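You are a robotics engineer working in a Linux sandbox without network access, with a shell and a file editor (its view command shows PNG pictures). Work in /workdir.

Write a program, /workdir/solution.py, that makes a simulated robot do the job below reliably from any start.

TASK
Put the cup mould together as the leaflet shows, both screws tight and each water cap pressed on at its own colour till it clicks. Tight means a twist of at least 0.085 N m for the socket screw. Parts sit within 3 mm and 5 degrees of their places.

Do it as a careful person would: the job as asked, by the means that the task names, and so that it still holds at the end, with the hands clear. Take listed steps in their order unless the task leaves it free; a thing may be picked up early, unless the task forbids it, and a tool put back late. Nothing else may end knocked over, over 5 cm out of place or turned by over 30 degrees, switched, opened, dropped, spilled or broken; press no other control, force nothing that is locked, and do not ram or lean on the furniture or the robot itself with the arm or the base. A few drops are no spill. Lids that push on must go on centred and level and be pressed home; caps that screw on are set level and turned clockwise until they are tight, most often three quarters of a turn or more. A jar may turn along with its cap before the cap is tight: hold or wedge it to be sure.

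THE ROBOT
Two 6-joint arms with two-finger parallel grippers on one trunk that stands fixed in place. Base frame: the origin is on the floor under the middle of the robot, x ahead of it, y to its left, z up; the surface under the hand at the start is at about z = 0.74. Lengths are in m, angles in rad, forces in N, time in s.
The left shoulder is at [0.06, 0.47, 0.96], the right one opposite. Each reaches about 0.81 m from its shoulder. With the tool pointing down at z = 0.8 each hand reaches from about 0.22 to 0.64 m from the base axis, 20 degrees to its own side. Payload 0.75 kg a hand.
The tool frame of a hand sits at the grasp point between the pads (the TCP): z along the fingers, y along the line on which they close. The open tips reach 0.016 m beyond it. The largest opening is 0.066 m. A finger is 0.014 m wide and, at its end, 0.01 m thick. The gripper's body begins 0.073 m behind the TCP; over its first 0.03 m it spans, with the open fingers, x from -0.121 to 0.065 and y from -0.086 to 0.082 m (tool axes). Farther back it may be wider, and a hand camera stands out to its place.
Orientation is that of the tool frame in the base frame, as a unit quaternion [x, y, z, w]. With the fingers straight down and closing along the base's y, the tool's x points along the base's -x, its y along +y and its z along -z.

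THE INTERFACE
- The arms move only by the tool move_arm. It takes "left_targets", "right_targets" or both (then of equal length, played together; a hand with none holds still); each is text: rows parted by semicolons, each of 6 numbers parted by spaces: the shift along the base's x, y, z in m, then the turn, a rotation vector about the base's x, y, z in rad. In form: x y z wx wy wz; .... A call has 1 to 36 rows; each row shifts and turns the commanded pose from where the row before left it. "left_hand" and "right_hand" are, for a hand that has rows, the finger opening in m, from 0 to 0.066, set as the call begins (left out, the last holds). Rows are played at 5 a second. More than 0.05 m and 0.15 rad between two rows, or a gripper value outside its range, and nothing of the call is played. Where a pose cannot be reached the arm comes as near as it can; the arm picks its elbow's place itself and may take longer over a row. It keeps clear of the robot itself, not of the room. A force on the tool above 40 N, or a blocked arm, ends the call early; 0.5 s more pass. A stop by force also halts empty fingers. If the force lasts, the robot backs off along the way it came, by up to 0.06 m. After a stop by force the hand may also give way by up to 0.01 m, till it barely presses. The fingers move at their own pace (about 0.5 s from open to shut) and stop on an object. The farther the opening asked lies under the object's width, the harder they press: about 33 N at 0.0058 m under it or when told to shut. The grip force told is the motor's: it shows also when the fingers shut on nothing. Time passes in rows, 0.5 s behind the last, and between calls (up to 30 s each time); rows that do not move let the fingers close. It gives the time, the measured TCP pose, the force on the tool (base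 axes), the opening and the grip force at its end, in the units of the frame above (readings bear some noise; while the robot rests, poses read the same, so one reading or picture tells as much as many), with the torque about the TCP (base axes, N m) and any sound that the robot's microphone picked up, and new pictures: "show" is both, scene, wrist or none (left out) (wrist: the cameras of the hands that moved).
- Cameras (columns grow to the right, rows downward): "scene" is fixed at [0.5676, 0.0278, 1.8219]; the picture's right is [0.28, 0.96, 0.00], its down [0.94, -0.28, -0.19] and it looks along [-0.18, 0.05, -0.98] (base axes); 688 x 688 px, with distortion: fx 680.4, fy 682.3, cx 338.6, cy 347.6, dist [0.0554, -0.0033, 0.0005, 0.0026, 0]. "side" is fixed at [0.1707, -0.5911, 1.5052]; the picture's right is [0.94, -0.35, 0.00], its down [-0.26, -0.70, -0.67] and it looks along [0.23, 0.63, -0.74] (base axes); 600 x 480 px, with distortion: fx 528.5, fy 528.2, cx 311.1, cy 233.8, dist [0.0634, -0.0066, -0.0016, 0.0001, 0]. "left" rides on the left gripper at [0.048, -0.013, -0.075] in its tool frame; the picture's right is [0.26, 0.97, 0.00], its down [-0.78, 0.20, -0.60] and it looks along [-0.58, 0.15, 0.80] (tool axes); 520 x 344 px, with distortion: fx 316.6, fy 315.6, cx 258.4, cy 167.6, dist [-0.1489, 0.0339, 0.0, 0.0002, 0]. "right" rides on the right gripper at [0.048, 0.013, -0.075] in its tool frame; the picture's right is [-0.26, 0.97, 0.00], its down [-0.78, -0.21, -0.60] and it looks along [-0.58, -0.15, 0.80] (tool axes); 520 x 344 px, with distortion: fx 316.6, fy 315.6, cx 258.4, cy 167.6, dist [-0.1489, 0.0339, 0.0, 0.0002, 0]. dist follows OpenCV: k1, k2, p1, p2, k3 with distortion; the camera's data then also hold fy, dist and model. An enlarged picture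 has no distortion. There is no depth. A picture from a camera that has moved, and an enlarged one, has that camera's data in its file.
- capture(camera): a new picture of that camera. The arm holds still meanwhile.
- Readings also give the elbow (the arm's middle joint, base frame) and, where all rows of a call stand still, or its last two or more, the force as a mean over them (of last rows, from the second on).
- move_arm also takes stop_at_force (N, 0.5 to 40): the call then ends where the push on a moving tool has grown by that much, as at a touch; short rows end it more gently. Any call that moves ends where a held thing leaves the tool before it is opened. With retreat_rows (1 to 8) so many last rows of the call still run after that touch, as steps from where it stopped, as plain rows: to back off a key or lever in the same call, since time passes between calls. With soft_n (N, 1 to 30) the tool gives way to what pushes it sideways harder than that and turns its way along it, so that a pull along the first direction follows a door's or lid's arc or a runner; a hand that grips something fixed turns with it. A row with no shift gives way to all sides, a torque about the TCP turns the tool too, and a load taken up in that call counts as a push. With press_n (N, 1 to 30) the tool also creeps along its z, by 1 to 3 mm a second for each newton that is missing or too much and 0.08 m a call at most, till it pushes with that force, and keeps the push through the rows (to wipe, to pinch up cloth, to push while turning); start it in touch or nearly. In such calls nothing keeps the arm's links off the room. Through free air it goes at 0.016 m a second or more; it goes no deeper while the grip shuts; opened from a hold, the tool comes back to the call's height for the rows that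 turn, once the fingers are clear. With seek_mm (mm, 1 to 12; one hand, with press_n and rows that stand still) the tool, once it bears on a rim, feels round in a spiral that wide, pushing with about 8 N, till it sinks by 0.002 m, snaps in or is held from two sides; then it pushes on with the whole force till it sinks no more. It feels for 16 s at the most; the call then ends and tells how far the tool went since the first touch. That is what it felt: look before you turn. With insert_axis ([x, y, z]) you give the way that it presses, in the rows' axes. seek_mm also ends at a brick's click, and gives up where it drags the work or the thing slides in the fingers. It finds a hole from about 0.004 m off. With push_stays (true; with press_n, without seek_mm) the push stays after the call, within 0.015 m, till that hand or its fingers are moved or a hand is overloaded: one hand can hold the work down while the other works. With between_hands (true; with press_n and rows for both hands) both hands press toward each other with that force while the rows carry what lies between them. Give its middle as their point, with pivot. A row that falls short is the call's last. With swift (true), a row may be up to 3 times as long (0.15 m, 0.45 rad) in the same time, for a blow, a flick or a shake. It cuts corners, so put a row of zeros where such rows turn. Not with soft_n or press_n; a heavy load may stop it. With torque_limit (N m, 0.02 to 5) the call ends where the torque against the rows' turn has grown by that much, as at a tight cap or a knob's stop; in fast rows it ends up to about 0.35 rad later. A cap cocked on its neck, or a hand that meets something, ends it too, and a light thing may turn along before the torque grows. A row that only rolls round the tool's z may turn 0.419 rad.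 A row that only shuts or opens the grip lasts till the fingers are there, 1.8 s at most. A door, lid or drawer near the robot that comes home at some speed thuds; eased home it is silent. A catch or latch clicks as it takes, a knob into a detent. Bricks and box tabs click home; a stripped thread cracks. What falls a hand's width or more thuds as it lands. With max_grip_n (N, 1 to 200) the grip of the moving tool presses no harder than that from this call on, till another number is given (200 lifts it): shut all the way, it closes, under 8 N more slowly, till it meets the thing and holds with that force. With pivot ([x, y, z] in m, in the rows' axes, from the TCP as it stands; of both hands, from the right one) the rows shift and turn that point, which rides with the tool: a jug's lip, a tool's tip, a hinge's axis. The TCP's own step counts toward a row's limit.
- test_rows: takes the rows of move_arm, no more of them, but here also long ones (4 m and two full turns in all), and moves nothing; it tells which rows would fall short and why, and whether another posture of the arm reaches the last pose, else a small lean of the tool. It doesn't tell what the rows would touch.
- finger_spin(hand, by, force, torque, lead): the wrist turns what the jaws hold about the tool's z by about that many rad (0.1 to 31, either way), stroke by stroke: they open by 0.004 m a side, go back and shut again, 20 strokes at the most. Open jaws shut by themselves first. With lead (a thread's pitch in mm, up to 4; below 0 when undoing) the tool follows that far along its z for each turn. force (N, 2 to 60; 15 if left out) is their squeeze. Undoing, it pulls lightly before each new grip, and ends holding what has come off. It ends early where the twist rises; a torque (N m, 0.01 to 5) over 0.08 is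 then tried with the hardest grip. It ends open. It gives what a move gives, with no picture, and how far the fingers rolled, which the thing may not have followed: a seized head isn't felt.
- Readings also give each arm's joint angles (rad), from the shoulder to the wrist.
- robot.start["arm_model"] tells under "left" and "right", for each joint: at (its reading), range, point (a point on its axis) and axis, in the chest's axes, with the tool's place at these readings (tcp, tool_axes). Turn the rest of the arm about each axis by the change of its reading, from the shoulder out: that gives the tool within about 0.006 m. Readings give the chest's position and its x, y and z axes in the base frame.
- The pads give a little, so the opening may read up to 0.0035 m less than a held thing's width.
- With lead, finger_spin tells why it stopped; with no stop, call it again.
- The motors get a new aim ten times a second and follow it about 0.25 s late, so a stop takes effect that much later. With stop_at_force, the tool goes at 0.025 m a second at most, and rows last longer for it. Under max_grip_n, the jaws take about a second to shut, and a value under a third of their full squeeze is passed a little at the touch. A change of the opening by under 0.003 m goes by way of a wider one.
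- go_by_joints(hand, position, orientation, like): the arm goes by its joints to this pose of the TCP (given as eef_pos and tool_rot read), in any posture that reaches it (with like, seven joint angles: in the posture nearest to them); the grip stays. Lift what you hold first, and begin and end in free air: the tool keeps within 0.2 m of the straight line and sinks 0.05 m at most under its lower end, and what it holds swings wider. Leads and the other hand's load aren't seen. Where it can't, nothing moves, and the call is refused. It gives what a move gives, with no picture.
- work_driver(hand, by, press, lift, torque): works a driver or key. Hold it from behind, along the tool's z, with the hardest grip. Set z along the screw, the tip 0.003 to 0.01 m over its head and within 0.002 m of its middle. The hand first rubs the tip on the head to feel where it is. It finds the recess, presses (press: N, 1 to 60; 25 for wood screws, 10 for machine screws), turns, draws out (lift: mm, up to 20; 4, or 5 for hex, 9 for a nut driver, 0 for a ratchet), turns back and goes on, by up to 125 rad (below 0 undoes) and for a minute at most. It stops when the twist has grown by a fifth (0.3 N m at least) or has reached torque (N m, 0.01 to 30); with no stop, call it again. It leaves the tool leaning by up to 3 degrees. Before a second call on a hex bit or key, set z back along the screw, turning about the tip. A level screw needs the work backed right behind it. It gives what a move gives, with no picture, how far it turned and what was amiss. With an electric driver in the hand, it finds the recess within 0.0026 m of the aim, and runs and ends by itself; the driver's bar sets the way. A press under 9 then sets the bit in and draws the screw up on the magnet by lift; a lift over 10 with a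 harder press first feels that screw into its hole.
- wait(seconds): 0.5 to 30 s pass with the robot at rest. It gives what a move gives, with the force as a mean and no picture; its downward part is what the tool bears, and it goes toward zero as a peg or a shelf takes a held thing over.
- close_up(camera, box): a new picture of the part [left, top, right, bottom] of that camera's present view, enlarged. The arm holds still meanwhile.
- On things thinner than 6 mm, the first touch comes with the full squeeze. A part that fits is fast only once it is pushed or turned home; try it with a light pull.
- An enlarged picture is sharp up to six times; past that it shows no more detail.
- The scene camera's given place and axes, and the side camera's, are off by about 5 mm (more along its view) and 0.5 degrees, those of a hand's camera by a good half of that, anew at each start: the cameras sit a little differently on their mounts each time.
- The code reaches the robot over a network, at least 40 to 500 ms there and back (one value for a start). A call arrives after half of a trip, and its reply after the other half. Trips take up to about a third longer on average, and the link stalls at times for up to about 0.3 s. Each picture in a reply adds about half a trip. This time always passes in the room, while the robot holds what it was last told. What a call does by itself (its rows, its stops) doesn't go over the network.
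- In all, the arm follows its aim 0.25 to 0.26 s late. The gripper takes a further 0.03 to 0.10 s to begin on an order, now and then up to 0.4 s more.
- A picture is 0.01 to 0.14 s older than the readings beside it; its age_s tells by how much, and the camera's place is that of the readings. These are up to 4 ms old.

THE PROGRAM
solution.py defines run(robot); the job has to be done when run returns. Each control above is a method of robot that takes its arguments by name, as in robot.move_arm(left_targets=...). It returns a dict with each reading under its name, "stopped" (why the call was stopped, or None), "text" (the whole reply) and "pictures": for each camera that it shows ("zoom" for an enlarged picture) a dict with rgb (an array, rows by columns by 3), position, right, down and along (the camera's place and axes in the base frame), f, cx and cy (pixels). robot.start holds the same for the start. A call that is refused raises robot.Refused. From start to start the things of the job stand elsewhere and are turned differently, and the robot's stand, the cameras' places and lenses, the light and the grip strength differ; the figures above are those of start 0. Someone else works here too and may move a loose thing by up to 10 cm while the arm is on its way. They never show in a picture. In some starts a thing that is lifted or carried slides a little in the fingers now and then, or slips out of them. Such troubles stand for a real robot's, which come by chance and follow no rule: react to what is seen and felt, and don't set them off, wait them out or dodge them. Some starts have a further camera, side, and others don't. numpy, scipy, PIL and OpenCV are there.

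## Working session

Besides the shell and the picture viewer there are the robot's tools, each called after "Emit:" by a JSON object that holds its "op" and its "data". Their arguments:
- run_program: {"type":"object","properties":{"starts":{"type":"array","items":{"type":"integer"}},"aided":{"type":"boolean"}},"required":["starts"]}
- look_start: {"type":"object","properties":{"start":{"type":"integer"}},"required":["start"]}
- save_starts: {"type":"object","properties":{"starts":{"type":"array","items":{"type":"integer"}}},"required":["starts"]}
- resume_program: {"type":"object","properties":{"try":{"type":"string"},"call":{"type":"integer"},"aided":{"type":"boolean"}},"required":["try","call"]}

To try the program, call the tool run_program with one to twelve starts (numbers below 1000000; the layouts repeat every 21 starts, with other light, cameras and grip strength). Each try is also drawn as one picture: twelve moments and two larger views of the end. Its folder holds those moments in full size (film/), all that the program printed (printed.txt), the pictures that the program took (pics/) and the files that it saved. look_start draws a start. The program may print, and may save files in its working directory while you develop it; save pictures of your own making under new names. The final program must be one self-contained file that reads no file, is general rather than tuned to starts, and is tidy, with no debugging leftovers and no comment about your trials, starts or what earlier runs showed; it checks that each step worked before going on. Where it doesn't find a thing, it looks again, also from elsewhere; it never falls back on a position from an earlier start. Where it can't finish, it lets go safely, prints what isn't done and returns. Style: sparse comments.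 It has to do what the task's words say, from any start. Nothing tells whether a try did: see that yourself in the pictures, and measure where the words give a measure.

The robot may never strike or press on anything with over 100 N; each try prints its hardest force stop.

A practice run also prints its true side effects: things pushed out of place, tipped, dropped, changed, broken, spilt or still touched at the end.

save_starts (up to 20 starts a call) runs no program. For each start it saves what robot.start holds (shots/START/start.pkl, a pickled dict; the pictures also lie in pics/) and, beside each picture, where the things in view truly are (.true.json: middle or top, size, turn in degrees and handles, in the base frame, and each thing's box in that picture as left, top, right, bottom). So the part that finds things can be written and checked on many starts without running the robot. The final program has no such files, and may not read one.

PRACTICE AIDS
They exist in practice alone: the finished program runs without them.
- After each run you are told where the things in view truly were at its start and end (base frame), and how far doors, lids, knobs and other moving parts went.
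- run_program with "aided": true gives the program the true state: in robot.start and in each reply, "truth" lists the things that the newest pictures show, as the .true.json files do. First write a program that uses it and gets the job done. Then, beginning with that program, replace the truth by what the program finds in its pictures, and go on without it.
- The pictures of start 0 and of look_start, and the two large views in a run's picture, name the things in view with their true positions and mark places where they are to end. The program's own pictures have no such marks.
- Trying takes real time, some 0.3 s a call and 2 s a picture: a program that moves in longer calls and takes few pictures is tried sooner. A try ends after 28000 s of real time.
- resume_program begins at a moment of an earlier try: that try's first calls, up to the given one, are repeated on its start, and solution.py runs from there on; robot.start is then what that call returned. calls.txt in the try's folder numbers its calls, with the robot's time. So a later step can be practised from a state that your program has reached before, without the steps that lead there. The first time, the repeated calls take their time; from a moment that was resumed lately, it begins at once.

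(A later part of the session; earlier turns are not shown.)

```bash
cd /workdir && cat src/scout.py src/parts.py
```

```text
PARKING = (0.92, 1.5, -1.4)
ROBOT_STAND = [slab(400, 1600, 700, 845, at=(-5, 0))]
STAR = np.vstack([np.eye(3), -np.eye(3)])
ROUGH = np.array([0.001, 0.001, 0.001, 1e-4, 1e-4, 1e-4])


def cloud(arm, poses):
    """Points on the forearm, the hand and its load, in all these poses."""
    P = [hand_points(arm.side, OPEN, 20)]
    if arm.load:
        P += [apply(arm.grip, s.skin[::4]) for s in arm.load.solids]
    forearms = [np.linspace(*chain(arm.side, q)[1][2:4], 13) for q in ik(arm.side, np.array(poses))]
    return np.vstack([*apply_each(np.array(poses), np.vstack(P)), *(np.vstack(forearms)[:, None] + 0.04 * STAR)])


def well_apart(vantages, count):
    """The poses of those vantages that, between them, fix a point best."""
    sights = [(T, (np.eye(3) - np.outer(ray, ray) / (ray @ ray)) / (ray @ ray)) for T, ray in vantages]
    groups = combinations(sights[::1 + len(sights) // (24 if count > 2 else 200)], min(count, len(sights)))
    return [T for T, _ in min(groups, key=lambda g: np.trace(np.linalg.inv(sum(s for _, s in g) + 0.1 * np.eye(3))))]


class Scout:
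    """Moves both arms about the table, and looks with them."""

    def __init__(self, robot):
        self.robot = robot
        self.world = World(robot)
        self.arms = [Arm(robot, side) for side in ("left", "right")]
        self.out = list(self.arms)

    def other(self, arm):
        return self.arms[1 - self.arms.index(arm)]

    def clearance(self, arm, poses):
        P, other = cloud(arm, poses), self.other(arm)
        beside = cKDTree(cloud(other, [other.tool()])).query(P)[0].min() - 0.015
        return min(gap(P, self.world.bodies(arm.load)).min(), beside)

    def route(self, arm, T):
        """A way up to travelling height and across to T that is within reach and clear of things."""
        up = arm.way_up(arm.tool())
        roll = arm.joints(up[-1])[5]
        up += [up[-1] @ pose(rz(-np.sign(roll) * turn)) for turn in np.arange(0.12, abs(roll) - 2.5, 0.12)]
        a, b = arm.polar(up[-1]), arm.polar(T)
        choices = [[]] + [[np.r_[c[0], r, c[2:]] for c in (a, b)] for r in (0.5, 0.43, 0.36)]
        choices += [[np.r_[(a[0] + b[0]) / 2, 0.3, a[2], (a[3] + b[3]) / 2, 0]]]
        choices += [[np.r_[c[0], r, c[2] + rise, c[3], 0] for c in (a, b)] for r, rise in ((0.4, 0), (0.27, 0.03))]
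        least = min(0.012, self.clearance(arm, [up[-1], T]) - 0.002)
        for via in choices:
            across = np.array(arm.sweep(a, *via, b))
            if arm.reaches(across[:-1]).all() and self.clearance(arm, across) > least:
                return up[1:] + list(across[:-1]) + [T]
            log("   barred", a.round(2), b.round(2), arm.reaches(across[:-1]).mean().round(2), arm.joints(across)[:, 4].min().round(2), round(self.clearance(arm, across), 3), round(least, 3))  #D
        raise Trouble(f"no way for the {arm.side} arm")

    def travel(self, arm, way, opening=None):
        """Goes to the upper end of the way, and down it."""
        other = self.other(arm)
        if other in self.out and not other.load:
            self.park(other)
        self.out = [arm] + [other] * (other in self.out)
        arm.go(self.route(arm, way[-1]) + way[-2::-1], opening)

    def park(self, arm, bearing=PARKING[0]):
        arm.go(self.route(arm, arm.folded(bearing)))
        self.out = [a for a in self.out if a is not arm] + [arm] * (bearing < 0)

    def clear_view(self):
        """Parks each arm where it hides least of the table from the scene camera."""
        eye = np.array(self.robot.start["pictures"]["scene"]["position"])
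        for arm in sorted(self.arms, key=lambda a: a not in self.out):
            bearing = min(PARKING, key=lambda b: arm.shadow(arm.folded(b), eye) + 0.02 * PARKING.index(b))
            if arm in self.out or bearing != PARKING[0]:
                self.park(arm, bearing)

    def lookout(self, arm, point, turn, lean, distance=None):
        """A pose at travelling height from which the hand's camera looks at the point, or as near as it gets."""
        bearing = np.arctan2(*(point - SHOULDER[arm.side])[1::-1])
        R = tool_rot(bearing + turn, lean)
        eye, along = R @ arm.mount[:3, 3], R @ rot((0, 0.1, 0)) @ arm.mount[:3, 2]
        distance = distance or np.hypot(*along[:2]) * (point[2] - TRAVEL - eye[2]) / along[2]
        return arm.ascent(pose(R, [*(point - eye)[:2] - distance * along[:2] / np.hypot(*along[:2]), TRAVEL]), 0)[0]

    def calibrate(self, arm):
        world, views = self.world, []
        centre = world.one("base").middle
        own = min((t.middle for t in world.things if t.loose), key=lambda p: abs(p[1] - 0.8 * SHOULDER[arm.side][1]))
        for point, turn, lean in ((own, 0, 0), (centre, 0, 0.05), (centre, 0.7, 0.15), (centre, -0.7, 0.15), (centre, 0, 0.4)):
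            T = self.lookout(arm, point, turn, lean)
            if arm.reaches(T):
                self.travel(arm, [T], OPEN)
                views.append(arm.view())
        arm.calibrate_mount(views)
        bodies = world.bodies(world.one("leaflet"))
        shares = [arm.locate(view, bodies, doubt=0.0003) for view in views[1:] + views[:1]]
        if sum(share > 0.55 for share in shares) < 2:
            raise Trouble(f"the {arm.side} hand's camera does not find the mould")
        for view in views:
            view.T = arm.tool(view.q) @ arm.mount
            world.look_with_hand(view, arm.own_fingers(view.q))

    def look_round(self, place, turn=0.0):
        """Looks at what stands round this place on the table with a hand's camera."""
        point, options = np.r_[place[:2], TABLE], []
        for arm, lean in product(self.arms, (0.3, 0.5, 0.7, 0.9)):
            T = self.lookout(arm, point, turn, lean)
            if arm.reaches(T) and self.clearance(arm, [T]) > 0.02:
                x, y, z = apply(inv(T @ arm.mount), point)
                options.append((np.hypot(x / z, y / z + 0.1) + 0.2 * lean + 0.2 * (arm not in self.out), arm, T))
        if options:
            _, arm, T = min(options, key=first)
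            self.travel(arm, [T], OPEN)
            view = arm.view()
            arm.locate(view, self.world.bodies(self.world.one("leaflet")), doubt=0.001)
            self.world.look_with_hand(view, arm.own_fingers())

    def look_from_above(self):
        self.clear_view()
        return self.world.look_again("scene")

    def search(self, places=()):
        """Looks for the missing parts: at the likely places, then from the scene camera, then all over the table."""
        def look(how, *where):
            known = world.things[:]
            changes = how(*where) if world.missing() else ()
            for thing in [t for t in world.things if t not in known and t.kind in world.upset and t.round]:
                self.examine(thing, True)
            return changes

        world = self.world
        for place in places:
            look(self.look_round, place)
        for place, kind in product([*look(self.look_from_above), *places[:1]] if world.upset else (), sorted(world.upset)):
            if kind in world.missing() and kind not in PLATES:
                foot = np.r_[place[:2], TABLE]
                level = heights(foot, [t.body for t in world.things if t.kind == "base" or t.kind in PLATES])
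                world.things.append(Thing(kind, pose(p=foot + level * UP)))
                self.examine(world.things[-1], False)
        for turn, place in product((0.8, -0.8), places):
            look(self.look_round, place, turn)
        for k, y in enumerate(np.arange(-0.45, 0.5, 0.18)):
            for x in (0.33, 0.5, 0.65)[::(-1) ** k]:
                look(self.look_round, (x, y))

    def examine(self, thing, seen):
        """Makes sure, in enlarged pictures from several sides, of a part that may have fallen over."""
        world, point, looks = self.world, thing.middle, []
        found = [(arm, list(self.vantages(arm, point, [self.other(arm).folded(PARKING[0])], thing))) for arm in self.arms]
        arm, vantages = max(found, key=lambda f: len(f[1]) + 5 * (f[0] in self.out))
        for post in well_apart(vantages, 3):
            self.travel(arm, [post], OPEN)
            view = arm.view()
            arm.locate(view, world.bodies(thing, world.one("leaflet")), doubt=0.001)
            near = arm.enlarge(view, point, 0.16)
            near.white = table_colour(view, [arm.own_fingers(), *world.bodies()])
            looks.append((near, arm.own_fingers()))
            keep("examine", CALLS[3], thing.kind, thing.T.copy(), arm.own_fingers()[1], arm.width, near.white, near)  #D
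        score, T = world.best_posture(thing, looks) if looks else (seen, thing.T)
        log("NOTE examined", thing.kind, seen, round(score, 2), Thing(thing.kind, T).middle, T[:3, 2].round(2))  #D
        tell_truth(thing.kind)  #D
        world.things.remove(thing)
        if score > 0.34 and not world.taken(thing.kind, T):
            world.things.append(Thing(thing.kind, T))
        elif seen:
            world.not_there.append(thing)

    def look_at(self, arm, thing, reach=9):
        """Sets a standing part's place right from the hand's picture."""
        world, view = self.world, arm.view()
        others = world.bodies(thing, world.one("leaflet"))
        arm.locate(view, [*others, thing.body], doubt=0.001)
        others += [arm.own_fingers(), self.other(arm).own_fingers()]
        T = slide(view, thing.solids, thing.T, others, reach, 0.004 if self.other(arm).load is thing else 1e-6)
        score = match(view, thing.solids, T, others)[0]
        log("   seen", thing.kind, round(score, 2), ((T - thing.T)[:3, 3] * 1e3).round(1))  #D
        if score < 0.36:
            world.not_there.append(Thing(thing.kind, thing.T))
            raise Trouble(f"the {thing.kind} is not where it was")
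        thing.T = T

    def sight(self, arm, but=None):
        """Takes a picture at the mould, and from it the places of the hand, its load and the top plate."""
        view, things = arm.view(), self.world.things
        if arm.load:
            arm.check_grip(view)
        fixed = [t for t in things if t is not but and (t.placed or t.kind in ("base", "rack", "holder"))]
        hiding = [t.body for t in things if t.kind != "leaflet" and t not in fixed]
        arm.locate(view, [t.body for t in fixed], [*hiding, self.other(arm).own_fingers()])
        top = self.world.top()
        if top.loose and top is not but:
            others = [*self.world.bodies(top), arm.own_fingers()]
            D, seen, _ = align(view, [top.body], others, top.T[:3, 3], [4e-4, 4e-4, 1e-6, 1e-6, 1e-6, 0.002], (3, 2, 2))
            if seen > 0.6:
                top.T = D @ top.T
            log("   top", round(seen, 2), ((top.T - self.world.one("base").T)[:2, 3] * 1e3).round(2))  #D
        return view

    def vantages(self, arm, point, poses, but=None):
        """The poses, clear of the other hand in these poses, from which the point shows; each with its line of sight."""
        other = self.other(arm)
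        taken, bodies = cKDTree(cloud(other, poses)), self.world.bodies(other.load, but)
        screens = [*bodies, other.own_fingers(), (ROBOT_STAND, np.eye(4))]
        for turn, lean, distance in product(np.linspace(-1.2, 1.2, 9), (0.2, 0.45, 0.7, 0.9), (0.15, 0.22, 0.28, 0.34, 0.42)):
            T = self.lookout(arm, point, turn, lean, distance)
            eye, (x, y, z) = (T @ arm.mount)[:3, 3], apply(inv(T @ arm.mount), point)
            if abs(x) < 0.25 * z and -0.4 * z < y < 0.15 * z and strain(arm, T) < 5:
                P, marks = cloud(arm, [T]), point + np.outer((0.002, 0.015), UP)
                if taken.query(P)[0].min() > 0.04 and gap(P, bodies).min() > 0.02:
                    if not hidden(marks, eye, [*screens, (fingers(OPEN, 3.0), T)]).any():
                        yield T, point - eye

    def posts(self, arm, point, poses):
        """Two vantages from which the other hand sees where something is."""
        found = list(self.vantages(self.other(arm), point, [*poses, *arm.way_up(arm.tool(), *arm.retreat)]))
        log("   posts", len(found), [((T @ self.other(arm).mount)[:3, 3] - point).round(2) for T in well_apart(found, 2)])  #D
        return well_apart(found, 2)

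    def watch(self, arm, target, point, posts):
        """Measures, with the other hand's camera, how the load stands to the target at the point; False if unseen."""
        helper, thing, world, looks = self.other(arm), arm.load, self.world, []
        arm.feel_load()
        thing.T = arm.held()
        for post in posts:
            if np.linalg.norm((helper.tool() - post)[:3, 3]) > 0.01:
                self.travel(helper, [post], OPEN)
            view, hands = helper.view(), [arm.own_fingers(), helper.own_fingers()]
            helper.locate(view, world.bodies(thing, world.one("leaflet")), [thing.body, *hands], 0.0005)
            near = helper.enlarge(view, (point + thing.T[:3, 3]) / 2 + 0.01 * UP, 0.065)
            D, seen, _ = pinpoint(near, [target.body], [*world.bodies(target), *hands], point, np.diag(ROUGH) ** 2)
            log("   target", round(seen, 2), (small_motion(D, point)[:3] * 1e3).round(2))  #D
            if seen > 0.3:
                view.T, near.T = inv(D) @ view.T, inv(D) @ near.T
            looks += [(picture, [*world.bodies(thing), *hands]) for picture in (view, near)[thing.kind != "key":]]
            keep("watch", CALLS[3], target.kind, target.T.copy(), thing.kind, thing.T.copy(), None, arm.own_fingers()[1], arm.width, view, near)  #D
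        thing.T, score = track(looks, *thing.body) if looks else (thing.T, 1.0)
        arm.grip = inv(arm.tool()) @ thing.T
        posts.reverse()
        return score > 0.3
SCREW_HOLE = (57, 17)
NIPPLE = (112, -36)
KEY, KEY_FOOT, HOLDER = 108, 4, 45
MASS = {"stripper": 0.15, "cavity": 0.4, "runner": 0.25}
SHEET = [(-210, 0, 10), (210, 0, 10), (210, 145, 267), (-210, 145, 267)]
SHAPES = {
    "core": [Turned(solid((10.8, 0), (12, 1.2), (12, 20), (15, 20), (15, 30), (14, 30), (10.8, 52), (9, 54)))],
    "ring": [Turned([(16.5, 0), (17.9, 0), (19, 1.1), (19, 8.9), (17.9, 10), (16.5, 10), (15.4, 8.9), (15.4, 1.1),
                     (16.5, 0)])],
    "pillar": [Turned(solid((4.5, 0), (6, 1.5), (6, 68), (4.5, 70)))],
    "insert": [Turned(solid((17.7, 0), (19, 1.3), (19, 27.3), (18.5, 27.8), (9, 27.8), (9, 38), (7.5, 40)))],
    "screw": [Turned(solid((2.3, 0), (3, 0.7), (3, 18), (5, 18), (5, 23.5), (4.5, 24)), [(3.3, 24)])],
    "bush": [Turned(solid((4.9, 0), (6, 1.1), (6, 13.5), (12, 13.5), (12, 24.3), (10.8, 25.5)), [(2.9, 25.5)])],
    "collar": [Turned([(13.6, 0), (22.8, 0), (24, 1.2), (24, 10.8), (22.8, 12), (13.6, 12), (12.4, 10.8), (12.4, 1.2),
                       (13.6, 0)])],
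    **dict.fromkeys(("red cap", "blue cap"), [Turned(solid((10.9, 0), (10.9, 17.5), (9.5, 17.5), (9.5, 23.6), (6.5, 27)))]),
    "stripper": [slab(170, 52, 0, 10, pair(72, 0, 13.5) + pair(30, 0, 39.6))],
    "cavity": [slab(170, 52, 0, 28, pair(72, 0, 12.9) + pair(30, 0, 38.4) + pair(*SCREW_HOLE, 5.8))],
    "runner": [slab(170, 52, 0, 14, pair(72, 0, 12.8) + pair(30, 0, 19.3) + pair(*SCREW_HOLE, 6.7) + [(0, 0, 12.4)])],
    "base": [slab(180, 64, 12, 32, pair(72, 0, 12.4) + pair(30, 0, 24.4), foot=False),
             bevelled(269.6, 115.8, 0, 12.15, 1.1, [(s * NIPPLE[0], NIPPLE[1], 33.9) for s in (1, -1)]),
             *[Turned(solid((4.45, 12), (4.45, 27), (3.4, 28)), at=(s * NIPPLE[0], NIPPLE[1], 0)) for s in (1, -1)],
             *[Turned(solid((4.55, 13.9), (2, 14)), at=(s * x, y, 0)) for s in (1, -1)
               for x, y in ((120, 44), (60, -47))]],
    "rack": [slab(230, 28, 2.5, 26, [(-100, 0, 13.8), (-55, 0, 13.8), (-10, 0, 13.6), (35, 0, 7.2), (75, 0, 7.2)],
                  foot=False), slab(254, 28, 0, 2.5, foot=False)],
    "holder": [slab(32, 32, 3, HOLDER, [(0, 0, 8)]), slab(56, 32, 0, 3, marks=pair(21.4, 0, 7), foot=False)],
    "key": [pebble((80.2, 16, 20), KEY - 10, 3.75), smooth([*hexagon(4.85, 0)[1:], *hexagon(4.85, KEY - 20)[1:]])],
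    "leaflet": [Hull(SHEET + [(x, 150, 0) for x, _, _ in SHEET[:2]] + [(x, -4, 0) for x, _, _ in SHEET[:2]],
                     sides(SHEET))],
}
THREADED = [Turned(SHAPES["screw"][0].profile / MM, [(3.3, 24), *((3, z) for z in np.arange(1.5, 17, 2.2))])]
SOCKET = [socket(5.2, 20.4, 24, 6.6)]


def fingers(opening, margin=0.0):
    """Both fingers in the tool frame; with a margin they only serve to hide things."""
    out = []
    for s in (1, -1):
        def rim(x0, x1, y0, y1, z):
            corners = ((x1 + margin, y0 - margin), (x0 - margin, y0 - margin), (x0 - margin, y1 + margin),
                       (x1 + margin, y1 + margin))
            return [np.array((x, s * (opening / MM / 2 + y), z)) for x, y in corners]
        tip, mid = rim(-0.9, 9.1, 0, 1.3, 15.3 + margin), rim(-19, 19.6, 4.7, 24.7, -38)
        lines = [(a, a + (b - a) * k) for a, b, k in zip(tip, mid, (0.8, 1, 0.1, 0.6))] + [tip[:2]]
        out.append(Hull(tip + mid, lines))
        if margin:
            out.append(Hull(mid + rim(-25, 26, 5.5, 24, -44) + rim(-28, 29, 6, 24, -50) + rim(-28, 29, 6, 24, -58)
                            + rim(-22, 22, 6, 26, -75)))
    return out
```

```bash
cd /workdir && cat src/plan.py
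```

```text
# For each kind: its width where it is held, the heights over its foot at which the fingertips may end,
# and the top of the band on which they bear (mm).
HOLD = {"core": (30, [22.5], 30), "ring": (38, [2.5], 9), "pillar": (12, [29, 41], 68), "stripper": (52, [2.5], 10),
        "cavity": (52, [12, 16], 28), "insert": (18, [29.8], 38), "runner": (52, [3], 14), "screw": (10, [16, 18.5], 23.5),
        "bush": (24, [15.5], 24.3), "collar": (48, [2.8], 10.8), "red cap": (22, [6], 17.5), "blue cap": (22, [6], 17.5),
        "head": (10, [18.7], 23.5)}
# A plate can also be held by the web between its two big holes.
WEB = {"stripper": 21.4, "cavity": 22.6, "runner": 41.7}
PAD = np.array([(-6.1, 0, 0), (-0.9, 0, 15.3), (9.1, 0, 15.3), (12.1, 0, 0)]) * MM
LEANS = np.radians([0, 8, 15, 22, 29, 36, 41, 46, 50, 54])
LOOK_BACK = 0.055


def block_points(*sections, step):
    """Points on the skin of a body given by its sections, (y, x0, x1, z0, z1) in mm."""
    sections, P = np.array(sections, float), []
    ys = np.linspace(*sections[[0, -1], 0], 2 + int(np.ptp(sections[:, 0]) / step))
    for y in ys:
        x0, x1, z0, z1 = (np.interp(y, sections[:, 0], c) for c in sections.T[1:])
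        xs, zs = (np.linspace(a, b, 2 + int((b - a) / step)) for a, b in ((x0, x1), (z0, z1)))
        P += [(x, y, z) for x in xs for z in zs if x in (x0, x1) or z in (z0, z1) or y in ys[[0, -1]]]
    return np.array(P) * MM


@lru_cache
def hand_points(side, opening, step=7):
    """Points on the hand's skin, in the tool frame: rail, camera, bracket with its strut, wrist and fingers."""
    camera = 13 if side == "right" else -13
    P = [block_points((-84, -21, 21, -104, -75), (-25, -32, 32, -104, -75), (25, -32, 32, -104, -75),
                      (84, -21, 21, -104, -75), step=step),
         block_points((camera - 12, 32, 66, -99, -74), (camera + 12, 32, 66, -99, -74), step=step),
         block_points((-28, -120, -56, -138, -95), (28, -120, -56, -138, -95), step=1.5 * step),
         block_points((-15, -56, -32, -120, -95), (15, -56, -32, -120, -95), step=step),
         block_points((-33, -36, 36, -235, -104), (33, -36, 36, -235, -104), step=2 * step)]
    sections = np.array([(15.3, -0.9, 9.1, 0, 2.5), (-38, -19, 20, 4.5, 25), (-50, -28, 29, 6, 25), (-75, -24, 24, 6, 26)])
    for z in np.r_[15.3:-8:-0.4 * step, -10:-75:-step]:
        x0, x1, y0, y1 = (np.interp(-z, -sections[:, 0], c) for c in sections.T[1:])
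        P.append(np.array([(x, s * (opening / MM / 2 + y), z) for x in np.linspace(x0, x1, 4) for y in (y0, y1)
                           for s in (1, -1)]) * MM)
    return np.vstack(P)


Hold = namedtuple("Hold", "cost lean tool width openings")


def holds(kind):
    """The ways to hold a part, each with the tool's pose in the part's frame."""
    width, heights, top = HOLD[kind]
    plate = kind in PLATES
    styles = [(0.5 * k, 0, width, height, (14, 9, 6), LEANS) for k, height in enumerate(heights)]
    if plate:
        styles.append((30, np.pi / 2, WEB[kind], top - 7, (10,), LEANS[:5]))
    out = []
    for cost, heading, width, height, margins, leans in styles:
        for lean, shift in product(leans, (0,) if plate else (0, -0.002, 0.002, -0.0035, 0.0035)):
            R = tool_rot(0, lean)
            T = pose(R, [shift - R[0] @ PINCH, 0, height * MM - (PAD @ R[2]).min()])
            x, _, z = apply(T, PAD[::-1]).T
            bearing = top * MM - np.interp(0, np.maximum.accumulate(x), z)
            if bearing > 0.0028:
                out.append(Hold(cost + 5 * lean ** 2 + (shift / 0.0022) ** 2 + (0.004 / bearing) ** 2, lean,
                                pose(rz(heading)) @ T, width * MM, [(width + m) * MM for m in margins]))
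    return out


def hold_at(cost, lean, x, z, width):
    R = tool_rot(0, lean)
    return Hold(cost, lean, pose(R, np.array([x, 0, z]) * MM - R @ PINCH), width * MM, [(width + m) * MM for m in (14, 9, 6)])


@lru_cache
def loose_holds(kind):
    """All manner of ways to hold a round part, across it or from end to end, so as to lay it down anew."""
    profile, out = SHAPES[kind][0].profile / MM, []
    radii, heights = profile[:profile[:, 1].argmax() + 1].T
    radius = partial(np.interp, xp=heights + 1e-6 * np.arange(len(heights)), fp=radii, left=0, right=0)
    for low, high, taper in zip(heights, heights[1:], np.abs(np.diff(radii))):
        if high - low > 5 + 4 * taper:
            stations = np.linspace(low + 2.5, high - 2.5, min(int((high - low) / 8) + 1, 4)) if high - low > 8 else [(low + high) / 2]
            for z, lean, depth in product(stations, np.radians(np.arange(-180, 180, 12)), (-1, 1.5)):
                hold = hold_at(0.3 * (1.5 - depth) + 8 / radius(z) + taper, lean, depth * np.sin(lean), z, 2 * radius(z))
                P = apply(hold.tool, hand_points("left", hold.width + 0.0015, 3)) / MM
                if (np.hypot(*P[:, :2].T) > radius(P[:, 2])).all():
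                    out.append(hold)
    if radii[0] == 0 and heights[-1] < 56:
        for side, depth in product((1, -1), (-1, 1.5)):
            hold = hold_at(6, 0, 0, -depth, heights[-1])
            out.append(hold._replace(tool=pose(rot((side * np.pi / 2, 0, 0)), heights[-1] / 2 * MM * UP) @ hold.tool,
                                     openings=[min(opening, OPEN) for opening in hold.openings]))
    if kind == "screw":
        # Close behind a wall, the very corners of the pads can still nip its head.
        for lean, tilt, corner in product(np.radians(np.arange(12, 55, 6)), (-0.35, 0, 0.35), (0.0085, 0.01)):
            R = rot((tilt, 0, 0)) @ tool_rot(0, lean)
            out.append(Hold(5000 * corner - 30, lean, pose(R, 0.0208 * UP - R @ (corner, 0, 0.014)), 0.0105, [0.019, 0.016]))
    return out


def set_downs(kind):
    """The postures in which a part may be set down, each with a cost."""
    rests = [] if kind in (*PLATES, "ring", "collar") else [T for T in SHAPES[kind][0].rests() if T[2, 2] > -0.3]
    return [(0, np.eye(4))] + [(20, pose(rz(yaw)) @ T) for T in rests for yaw in np.arange(6) * np.pi / 3]


HOLDS = {kind: holds(kind) for kind in HOLD}
HOLDS["key"] = [hold_at(5 * lean ** 2, lean, 1.5, KEY - 10, 16) for lean in np.radians(np.arange(0, 67, 6))]
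END_HOLDS = [hold_at(0, lean, -27, KEY - 10, 16) for lean in np.radians([48, 54, 60])]


def yaw_of(T):
    return np.arctan2(T[1, 0], T[0, 0])


def upright(yaw, foot):
    return pose(rz(yaw), foot)


CELL, FAR, UNIT = 0.003, 0.018, 0.00015
CORNER, CELLS = np.array([0.1, -0.75, TABLE - 0.006]), (270, 500, 92)


def in_units(gaps):
    return (np.clip(gaps, -FAR, FAR) / UNIT).round().astype(np.int8)


@lru_cache(60)
def imprint(solid, place):
    T = np.reshape(place, (4, 4))
    P = apply(T, solid.skin)
    lo, hi = (np.clip((p - CORNER) / CELL, 0, CELLS).astype(int) for p in (P.min(0) - FAR, P.max(0) + FAR + CELL))
    box = tuple(map(slice, lo, hi))
    cells = CORNER + CELL * np.mgrid[box].reshape(3, -1).T
    return box, in_units(solid.gap(apply(inv(T), cells)).reshape(hi - lo))


class Room:
    """How far each place over the table lies from the nearest thing, up to FAR."""

    def __init__(self, bodies):
        self.bodies = bodies
        self.field = np.empty(CELLS, np.int8)
        self.field[:] = in_units(CORNER[2] - TABLE + CELL * np.arange(CELLS[2]))
        for solids, T in bodies:
            for box, gaps in (imprint(s, tuple(T.flat)) for s in solids):
                np.minimum(self.field[box], gaps, out=self.field[box])

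    def gap(self, P):
        return UNIT * map_coordinates(self.field, np.moveaxis((P - CORNER) / CELL, -1, 0), float, order=1, mode="nearest")

    def rise(self, kind, foot):
        """How far a part must be lifted to pass over what stands near it."""
        reach = np.linalg.norm(SHAPES[kind][0].hi[:2]) + 0.03
        P = np.vstack([apply(T, s.skin) for solids, T in self.bodies for s in solids if solids is not SHAPES["leaflet"]])
        return max(P[np.hypot(*(P - foot)[:, :2].T) < reach, 2].max(initial=0) + 0.01 - foot[2], 0.025)


# `turn` is about the part's own axis. The empty hand comes or goes by `back` along its fingers;
# `way` is the lift and the way back with the part.
Stance = namedtuple("Stance", "cost turn opening back way")
Plan = namedtuple("Plan", "cost arm hold take put")
NO_STANCE = Stance(np.inf, np.eye(4), OPEN, 0, (0, 0))
NO_PLAN = Plan(np.inf, None, None, None, None)
LOW_WAYS = [(0.005, 0.06), (0.02, 0.06), (0.005, 0.1), (0.02, 0.1), (0.005, 0.14)]


def strain(arm, poses):
    """A cost for an elbow that is nearly straight and a wrist that is little bent or far rolled."""
    q = arm.joints(poses)
    cost = (np.maximum(0.95 - q[..., 2], 0) / 0.3) ** 2 + (np.maximum(0.55 - q[..., 4], 0) / 0.2) ** 2 + q[..., 5] ** 2 / 3
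    return np.where(arm.reaches(poses), cost, np.inf)


def crowding(room, P):
    """A cost for how near points come to things or, less so, to the table; infinite where they touch."""
    height, gaps = P[..., 2] - TABLE, room.gap(P)
    table = np.where(gaps > height - 0.0002, 0.003, 0)
    nearest = (gaps + table).min(-1)
    cost = np.maximum(0.01 / np.maximum(nearest + 0.001, 1e-4) - 0.6, 0) ** 2
    return np.where((nearest > 0.0004) & (height.min(-1) > 0.0012), cost, np.inf)


def good_enough(choices, rate):
    """The cost and the best of the choices, which are rated in turn till one is good; later ones cost more."""
    best = (np.inf, choices[0])
    for k, choice in enumerate(choices):
        if best[0] > 1.5 * k + 0.5 or k == 0:
            best = min(best, (rate(choice) + 1.5 * k, choice), key=first)
    return best


def turns(kind, T, mould):
    """The turns about a part's own axis that make no matter, with a cost for each."""
    if kind == "key":
        offs = np.radians(np.tile(np.arange(-21, 22, 7), 2))
        return offs + np.repeat([0, np.pi], 7), 20 * offs ** 2
    if kind in PLATES:
        return np.array([0, np.pi]), 0
    return (yaw_of(mould) - yaw_of(T)) * (abs(T[2, 2]) > 0.99) + np.radians(np.arange(0, 360, 7.5)), 0


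class Stances:
    """The ways for one hand to take a part from T, or to put it there."""

    def __init__(self, room, arm, kind, T, taking, holds=None):
        self.room, self.arm, self.kind, self.holds, self.known = room, arm, kind, holds or HOLDS[kind], {}
        rise = room.rise(kind, T[:3, 3])
        self.ways = [(rise, 0.0)] + (LOW_WAYS if taking else [])
        angles, extra = turns(kind, T, room.bodies[0][1])
        self.turns = np.array([pose(rz(a)) for a in angles])
        tools = T @ self.turns @ np.array([h.tool for h in self.holds])[:, None]
        costs = extra + 40 * tools[..., 2, 1] ** 2 + [[3 * arm.mishaps[kind, hold.lean]] for hold in self.holds]
        high = tools.copy()
        high[..., 2, 3] = TRAVEL + 0.03
        fit = (tools[..., 2, 2] < -0.38) & (np.abs(tools[..., 2, 1]) < 0.55) & (arm.joints(high)[..., 4] > LOWEST[4])
        costs[~fit], T = np.inf, tools[fit]
        costs[fit] += strain(arm, np.array([T, raised(T, 0.025 if taking else rise), backed(T, LOOK_BACK)])).max(0)
        self.tools, self.costs, self.bounds = tools, costs, costs.copy()
        for h, hold in enumerate(self.holds):
            fit = costs[h] < np.inf
            if fit.any():
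                P = apply_each(tools[h, fit], hand_points(arm.side, hold.openings[-1], 30))
                self.bounds[h, fit] += crowding(room, P)

    def best(self, h):
        """The best stance with hold h."""
        if h not in self.known:
            best = NO_STANCE
            for y in np.argsort(self.bounds[h])[:12]:
                if self.bounds[h, y] < best.cost - 0.5:
                    best = min(best, self.closely(h, y, best.cost - self.costs[h, y]), key=first)
            self.known[h] = best
        return self.known[h]

    def least(self):
        """The cost of the best hold and stance."""
        costs, best = np.array([hold.cost for hold in self.holds]), np.inf
        bounds = costs + self.bounds.min(1)
        for h in np.argsort(bounds):
            if bounds[h] < 0.8 * best - 1:
                best = min(best, costs[h] + self.best(h).cost)
        return best

    def rate(self, poses, P):
        poses = np.array(poses)
        return crowding(self.room, apply_each(poses, P).reshape(-1, 3)) if self.arm.reaches(poses).all() else np.inf

    def closely(self, h, y, limit):
        arm, hold, tool = self.arm, self.holds[h], self.tools[h, y]
        skin = apply(inv(hold.tool), np.vstack([s.skin for s in SHAPES[self.kind]]))

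        def loaded(way):
            poses = arm.way_up(tool, *way)
            free = len(spaced(way[0])) - 1
            part = self.room.gap(apply_each(np.array(poses[free:]), skin)).min()
            return self.rate(poses[1:], hand_points(arm.side, hold.width)) if part > 0.0025 else np.inf

        near = [backed(tool, d) for d in (0, 0.012, 0.03)]
        cost, opening = good_enough(hold.openings, lambda o: self.rate(near, hand_points(arm.side, o)))
        if cost >= limit:
            return NO_STANCE
        far, back = good_enough((LOOK_BACK, 0.1, 0.14),
                                lambda d: self.rate(arm.way_up(tool, 0, d)[3:], hand_points(arm.side, opening)))
        if far >= limit:
            return NO_STANCE
        out, way = good_enough(self.ways, loaded)
        return Stance(self.costs[h, y] + max(cost, far, out), self.turns[y], opening, back, way)


def carry(takes, puts, best=NO_PLAN):
    """The best plan that joins the two, if it beats the one given."""
    bounds = np.array([hold.cost for hold in takes.holds]) + takes.bounds.min(1) + 1.5 * puts.bounds.min(1)
    for h in np.argsort(bounds):
        if bounds[h] < 0.85 * best.cost - 0.5 and takes.best(h).cost < np.inf:
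            hold, take, put = takes.holds[h], takes.best(h), puts.best(h)
            best = min(best, Plan(hold.cost + take.cost + 1.5 * put.cost, takes.arm, hold, take, put), key=first)
    return best


def stroke(room, arm, hold, foot, step, least, most):
    """The cost and the falling headings of the best stroke about the upright through foot; its sizes are in degrees."""
    yaws, best = np.radians(np.arange(360, -360, -step)), (np.inf, None)
    tools = np.array([upright(yaw, foot) for yaw in yaws]) @ hold.tool
    strains = strain(arm, np.array([tools, raised(tools, 0.02)])).max(0)
    fit = strains < 4
    if fit.any():
        P = hand_points(arm.side, hold.openings[0], 14)
        fit[fit] = room.gap(apply_each(tools[fit], P[P[:, 2] < 0])).min(1) > 0.005
    for n in range(round(least / step), round(most / step) + 1, 2):
        for i in np.flatnonzero(np.convolve(fit, np.ones(n + 1), "valid") > n):
            best = min(best, (hold.cost + 300 / (n * step) + strains[i:i + n + 1].mean(), yaws[i:i + n + 1]), key=first)
    return best
```

```bash
cd /workdir && cat src/order.py src/kin.py
```

```text
# In the leaflet's order: the part, its places (mm, the mould's axes), the height of its foot there,
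# and the height at which it meets a rim on the way down.
Step = namedtuple("Step", "kind places foot rim")
STEPS = [Step("core", [(30, 0), (-30, 0)], 12, 32),
         Step("ring", [(30, 0), (-30, 0)], 32, 54),
         Step("pillar", [(72, 0), (-72, 0)], 12, 32),
         Step("stripper", [(0, 0)], 32, 82),
         Step("cavity", [(0, 0)], 42, 82),
         Step("insert", [(30, 0), (-30, 0)], 42, 70),
         Step("runner", [(0, 0)], 70, 82),
         Step("screw", [(57, 17), (-57, -17)], 70, 84),
         Step("bush", [(0, 0)], 70.5, 84),
         Step("collar", [(0, 0)], 84, 96),
         Step("red cap", [(112, -36)], 12, 28),
         Step("blue cap", [(-112, -36)], 12, 28)]
STAGE = {step.kind: k for k, step in enumerate(STEPS)}
SCREW_HOME, SCREW = 0.066, 0.024
DETOUR = 30
Move = namedtuple("Move", "thing plan goal final")


class Planner:
    """Chooses the next move: a part into the mould, or to a handier spot on the table."""

    def __init__(self, world, arms):
        self.world, self.arms, self.times, self.laid = world, arms, {}, []
        feet = np.vstack([apply(t.T, s.skin) for t in world.things if t.kind != "leaflet" for s in t.solids])
        self.table = ConvexHull(feet[:, :2]).equations

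    def waiting(self, kind=None):
        return [t for t in self.world.things if t.loose and not t.placed and kind in (None, t.kind)]

    def goals(self, kind):
        """The places for this kind that are still empty."""
        step, side = STEPS[STAGE[kind]], (self.world.red_side if "cap" in kind else 1, 1)
        goals = [self.world.one("base").T @ pose(p=np.r_[np.multiply(place, side), step.foot] * MM) for place in step.places]
        filled = [t.T[:2, 3] for t in self.world.things if t.placed and t.kind == kind]
        return [G for G in goals if all(np.linalg.norm(p - G[:2, 3]) > 0.01 for p in filled)]

    def foreseen(self, stage, *but):
        """The bodies as they will stand when that step begins."""
        stay = [t.body for t in self.world.things if t not in but and (t.placed or STAGE.get(t.kind, stage) >= stage)]
        return stay + [(SHAPES[step.kind], G) for step in STEPS[:stage] for G in self.goals(step.kind)]

    def stances(self, bodies, kind, T, taking):
        room = Room(bodies)
        return [Stances(room, arm, kind, T, taking) for arm in self.arms]

    def take_cost(self, thing, bodies):
        return min(s.least() for s in self.stances(bodies, thing.kind, thing.T, True))

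    def time_for(self, thing, stage):
        """The step at which the part is best picked up: the growing mould may bar the way to it later."""
        if thing not in self.times:
            own = STAGE[thing.kind]
            costs = {own: self.take_cost(thing, self.foreseen(own, thing))}
            if costs[own] > DETOUR:
                for k in range(own - 1, stage - 1, -1):
                    costs[k] = DETOUR + self.take_cost(thing, self.foreseen(k, thing))
            self.times[thing] = min(costs, key=costs.get)
            log("   time for", thing.kind, {k: round(c) if c < 1e9 else c for k, c in costs.items()}) if len(costs) > 1 else 0  #D
        return self.times[thing]

    def direct(self, thing, goal, bodies):
        """The best plan to carry the part to its goal, and the cost of doing so directly or by a detour."""
        takes, puts = self.stances(bodies, thing.kind, thing.T, True), self.stances(bodies, thing.kind, goal, False)
        plan = NO_PLAN
        for pair in zip(takes, puts):
            plan = carry(*pair, plan)
        if plan.cost < DETOUR:
            return plan, plan.cost
        return plan, min(plan.cost, DETOUR + min(s.least() for s in takes) + 1.5 * min(s.least() for s in puts))

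    def spots(self, kind, bodies, arms, distance=0.54):
        """Free places on the table, those first that are roomy and handy for these arms."""
        if kind == "key":
            return [upright(yaw, p) for p in self.world.rack_holes() for yaw in np.arange(6) * np.pi / 6]
        points = np.array([(x, y, TABLE) for x in np.arange(*AREA[:, 0], 0.02) for y in np.arange(*AREA[:, 1], 0.02)])
        yaws = np.radians(np.arange(0, 180, 30)) if kind in PLATES else [0]
        poses = np.array([upright(yaw, p) for p in points for yaw in yaws])
        skin = SHAPES[kind][0].skin
        P = apply_each(poses, skin[::1 + len(skin) // 60])
        inside = np.all([(P[..., :2] @ side[:2]).max(1) < -side[2] for side in self.table], 0)
        poses, clear = poses[inside], gap(P[inside], bodies, 0.08).min(1)
        costs = ((0.08 - clear) / 0.025) ** 2
        for arm in arms:
            d = (poses[:, :3, 3] - SHOULDER[arm.side]) * (1, 1, 0)
            costs += ((np.linalg.norm(d, axis=1) - distance) / 0.09) ** 2
            if kind in PLATES:
                costs += 2 * (1 - ((d * poses[:, :3, 0]).sum(1) ** 2 / (d * d).sum(1)))
        out = []
        for T in poses[np.argsort(costs)][clear[np.argsort(costs)] > 0.012]:
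            if all(np.linalg.norm((T - U)[:3, 3]) > 0.035 or abs(wrap(yaw_of(T) - yaw_of(U))) > 0.6 for U in out):
                out.append(T)
                if len(out) == 12:
                    break
        return out

    def detour(self, thing, goal):
        """The best move to a spot from which the part can be taken to its goal when its time comes."""
        kind, best, least = thing.kind, None, np.inf
        now, then = self.world.bodies(thing), self.foreseen(STAGE[kind], thing)
        room, later = Room(now), Room(then)
        for takes, puts in product(self.stances(now, kind, thing.T, True), self.stances(then, kind, goal, False)):
            bound = takes.least() + 1.5 * puts.least()
            for spot in self.spots(kind, now, (takes.arm, puts.arm)) if bound < least else ():
                if bound + 4 < least:
                    plan = carry(takes, Stances(room, takes.arm, kind, spot, False))
                    if plan.cost < least:
                        cost = plan.cost + carry(Stances(later, puts.arm, kind, spot, True), puts).cost
                        if cost < least:
                            best, least = Move(thing, plan, spot, False), cost
        return best

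    def lay_anew(self, thing):
        """A move that sets a round part down, by any hold that will do, where the usual holds can take it."""
        kind, bodies, best, least = thing.kind, self.world.bodies(thing), None, np.inf
        room, holds = Room(bodies), loose_holds(kind)
        for arm in self.arms:
            takes = Stances(room, arm, kind, thing.T, True, holds)
            bound = takes.least()
            for (extra, posture), spot in product(set_downs(kind), self.spots(kind, bodies, [arm], 0.44)[:8]):
                if bound + extra + 10 < least:
                    T = spot @ posture
                    then = extra + Stances(room, arm, kind, T, True).least()
                    if bound + then < least:
                        plan = carry(takes, Stances(room, arm, kind, T, False, holds))
                        if plan.cost + then < least:
                            best, least = Move(thing, plan, T, False), plan.cost + then
        return best

    def aside(self, thing):
        moves = (self.detour(thing, goal) for goal in self.goals(thing.kind))
        return next((move for move in moves if move), None)

    def next_move(self, stage):
        kind = STEPS[stage].kind
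        for thing in self.waiting():
            if thing.kind != kind and self.time_for(thing, stage) <= stage:
                self.times[thing] = STAGE[thing.kind]
                move = self.aside(thing)
                if move:
                    return move
        things, goals, options = self.waiting(kind), self.goals(kind), []
        for (i, thing), (j, goal) in product(enumerate(things), enumerate(goals)):
            plan, cost = self.direct(thing, goal, self.world.bodies(thing))
            then = 0
            if cost < np.inf and len(things) == len(goals) == 2:
                then = self.direct(things[1 - i], goals[1 - j], [*self.world.bodies(*things), (thing.solids, goal)])[1]
            options.append((cost + min(then, 500), cost, Move(thing, plan, goal, True)))
        for _, cost, move in sorted(options, key=first):
            if move.thing.round and cost > (2 if move.thing.fallen else 4) * DETOUR and move.thing not in self.laid:
                self.laid.append(move.thing)
                move = self.lay_anew(move.thing) or move
                if not move.final:
                    return move
            detour = self.detour(move.thing, move.goal) if cost < move.plan.cost else None
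            if detour or move.plan.cost < np.inf:
                return detour or move
        for thing, other in product(things, self.waiting()):
            if 0 < np.linalg.norm(other.middle - thing.middle) < 0.15:
                move = self.take_cost(thing, self.world.bodies(thing, other)) < np.inf and self.aside(other)
                if move:
                    return move
        raise Trouble(f"no way to reach the {kind}" if things else f"the {kind} is not in sight")

    def refuge(self, arm):
        """A stance and a spot for setting down what the hand holds."""
        kind, bodies = arm.load.kind, self.world.bodies(arm.load)
        room, found = Room(bodies), []
        for (extra, posture), (k, spot) in product(set_downs(kind), enumerate(self.spots(kind, bodies, [arm]))):
            stance = Stances(room, arm, kind, spot @ posture, False, [arm.hold]).best(0)
            found.append((stance.cost + extra + 0.3 * k, stance, spot @ posture))
        if not found or min(found, key=first)[0] == np.inf:
            raise Trouble(f"no room to set the {kind} down")
        return min(found, key=first)[1:]

    def strokes(self, screw):
        """The arm, hold and falling headings that give the longest stroke with a good bite on the screw's head."""
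        room, foot = Room(self.world.bodies(screw)), [*screw.T[:2, 3], TABLE + SCREW_HOME]
        found = [(*stroke(room, arm, hold, foot, 7.5, 45, 180), arm, hold) for arm, hold in product(self.arms, HOLDS["head"])]
        cost, yaws, arm, hold = min(found, key=first)
        if cost == np.inf:
            raise Trouble("no way to turn the screw")
        return arm, hold, yaws

    def key_stroke(self, arm, hold, screw):
        room = Room(self.world.bodies(self.world.one("key")))
        return stroke(room, arm, hold, [*screw.T[:2, 3], TABLE + SCREW_HOME + SCREW], 2.5, 70, 110)

    def key_plans(self, screws):
        """The plan to take the key from its holder and, if the other hand must work it, the plan to take it over."""
        key, best = self.world.one("key"), (np.inf,)
        room = Room(self.world.bodies(key))
        for arm, other in (self.arms, self.arms[::-1]):
            takes = Stances(room, arm, "key", key.T, True)
            ends = Stances(room, other, "key", key.T, True, END_HOLDS)
            for h, hold in enumerate(takes.holds):
                cost = sum(self.key_stroke(arm, hold, screw)[0] for screw in screws)
                if cost < best[0]:
                    take = takes.best(h)
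                    best = min(best, (cost + take.cost, Plan(0, arm, hold, take, take), None), key=first)
                for e, end in enumerate(END_HOLDS):
                    fetch = ends.best(e)
                    if hold.lean + end.lean > 1.75 and cost + fetch.cost + DETOUR < best[0]:
                        best = (cost + fetch.cost + DETOUR, Plan(0, other, end, fetch, fetch), (arm, hold))
        if best[0] == np.inf:
            raise Trouble("no way to work the key")
        return best[1:]

    def meeting(self, giver, taker, hold):
        """The key's pose, in the giver's terms, in which the two hands meet at most ease."""
        heading, height = -np.sign(SHOULDER[giver.side][1]) * np.pi / 2, TRAVEL + 0.036 - giver.hold.tool[2, 3]
        places = grid((X, 0.1, 0.025), (Y, 0.1, 0.025)) + (0.38, 0, height)
        poses = np.array([upright(heading + turn, p) for p in places for turn in (-0.3, -0.15, 0, 0.15, 0.3)])
        tools = ((giver, poses @ giver.hold.tool), (taker, poses @ HALF_TURN @ hold.tool))
        return poses[sum(strain(arm, T) + strain(arm, backed(T, LOOK_BACK)) for arm, T in tools).argmin()]

UP = np.array([0.0, 0.0, 1.0])
SHOULDER = {"left": np.array([0.06, 0.47, 0.96]), "right": np.array([0.06, -0.47, 0.96])}
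JOINT_SIGN = {"left": np.array([-1, 1, 1, -1, 1, -1]), "right": np.ones(6)}
ELBOW = np.array([0.05955, 0.0, 0.3])
FOREARM, HAND = 0.3, 0.1997


def first(pair):
    return pair[0]


def rot(v):
    return Rotation.from_rotvec(np.asarray(v, float)).as_matrix()


def rotvec(R):
    return Rotation.from_matrix(R).as_rotvec()


def rz(a):
    c, s = np.cos(a), np.sin(a)
    return np.array([[c, -s, 0], [s, c, 0], [0, 0, 1.0]])


def ry(a):
    c, s = np.cos(a), np.sin(a)
    return np.array([[c, 0, s], [0, 1.0, 0], [-s, 0, c]])


def pose(R=np.eye(3), p=(0, 0, 0)):
    T = np.eye(4)
    T[:3, :3], T[:3, 3] = R, p
    return T


def inv(T):
    return pose(T[:3, :3].T, -T[:3, :3].T @ T[:3, 3])


def apply(T, X):
    return np.asarray(X) @ T[:3, :3].T + T[:3, 3]


def apply_each(poses, X):
    return X @ np.swapaxes(poses[..., :3, :3], -1, -2) + poses[..., None, :3, 3]


def wrap(a):
    return (a + np.pi) % (2 * np.pi) - np.pi


def chain(side, q):
    """Tool pose, and a point on and the direction of each joint axis."""
    p, R = SHOULDER[side], np.eye(3)
    points, axes = [], []
    links = (None, ELBOW, FOREARM * UP, None, None, HAND * UP)
    for j, link in enumerate(links):
        pitch = j in (1, 2, 4)
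        points.append(p)
        axes.append(R[:, 1 if pitch else 2])
        R = R @ (ry if pitch else rz)(q[j])
        if link is not None:
            p = p + R @ link
    return pose(R, p), np.array(points), np.array(axes)


def fk(side, q):
    return chain(side, q)[0]


def jacobian(side, q):
    T, points, axes = chain(side, q)
    return np.vstack([np.cross(axes, T[:3, 3] - points).T, axes.T])


def wrist(side, T):
    return T[..., :3, 3] - HAND * T[..., :3, 2] - SHOULDER[side]


def ik(side, T):
    """The joint angles for a pose, or for each in an array of poses."""
    x, y, z = np.moveaxis(wrist(side, T), -1, 0)
    upper, bend = np.linalg.norm(ELBOW), np.arctan2(ELBOW[0], ELBOW[2])
    e = np.arccos(np.clip((x * x + y * y + z * z - upper ** 2 - FOREARM ** 2) / (2 * upper * FOREARM), -1, 1))
    q0 = np.arctan2(y, x)
    q1 = np.arctan2(np.hypot(x, y), z) - np.arctan2(FOREARM * np.sin(e), upper + FOREARM * np.cos(e)) - bend
    q2 = e + bend
    c0, s0, c, s = np.cos(q0), np.sin(q0), np.cos(q1 + q2), np.sin(q1 + q2)
    forearm = np.array([(c0 * c, s0 * c, -s), (-s0, c0, 0 * c), (c0 * s, s0 * s, c)])
    M = np.einsum("ij...,...jk->ik...", forearm, T[..., :3, :3])
    return np.stack([q0, q1, q2, np.arctan2(M[1, 2], M[0, 2]), np.arccos(np.clip(M[2, 2], -1, 1)),
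                     np.arctan2(M[2, 1], -M[2, 0])], -1)


def tool_rot(heading, lean=0.0):
    """Fingers down, the hand camera looking toward heading, the fingers leaning out that way."""
    return rz(heading) @ ry(np.pi - lean)
```

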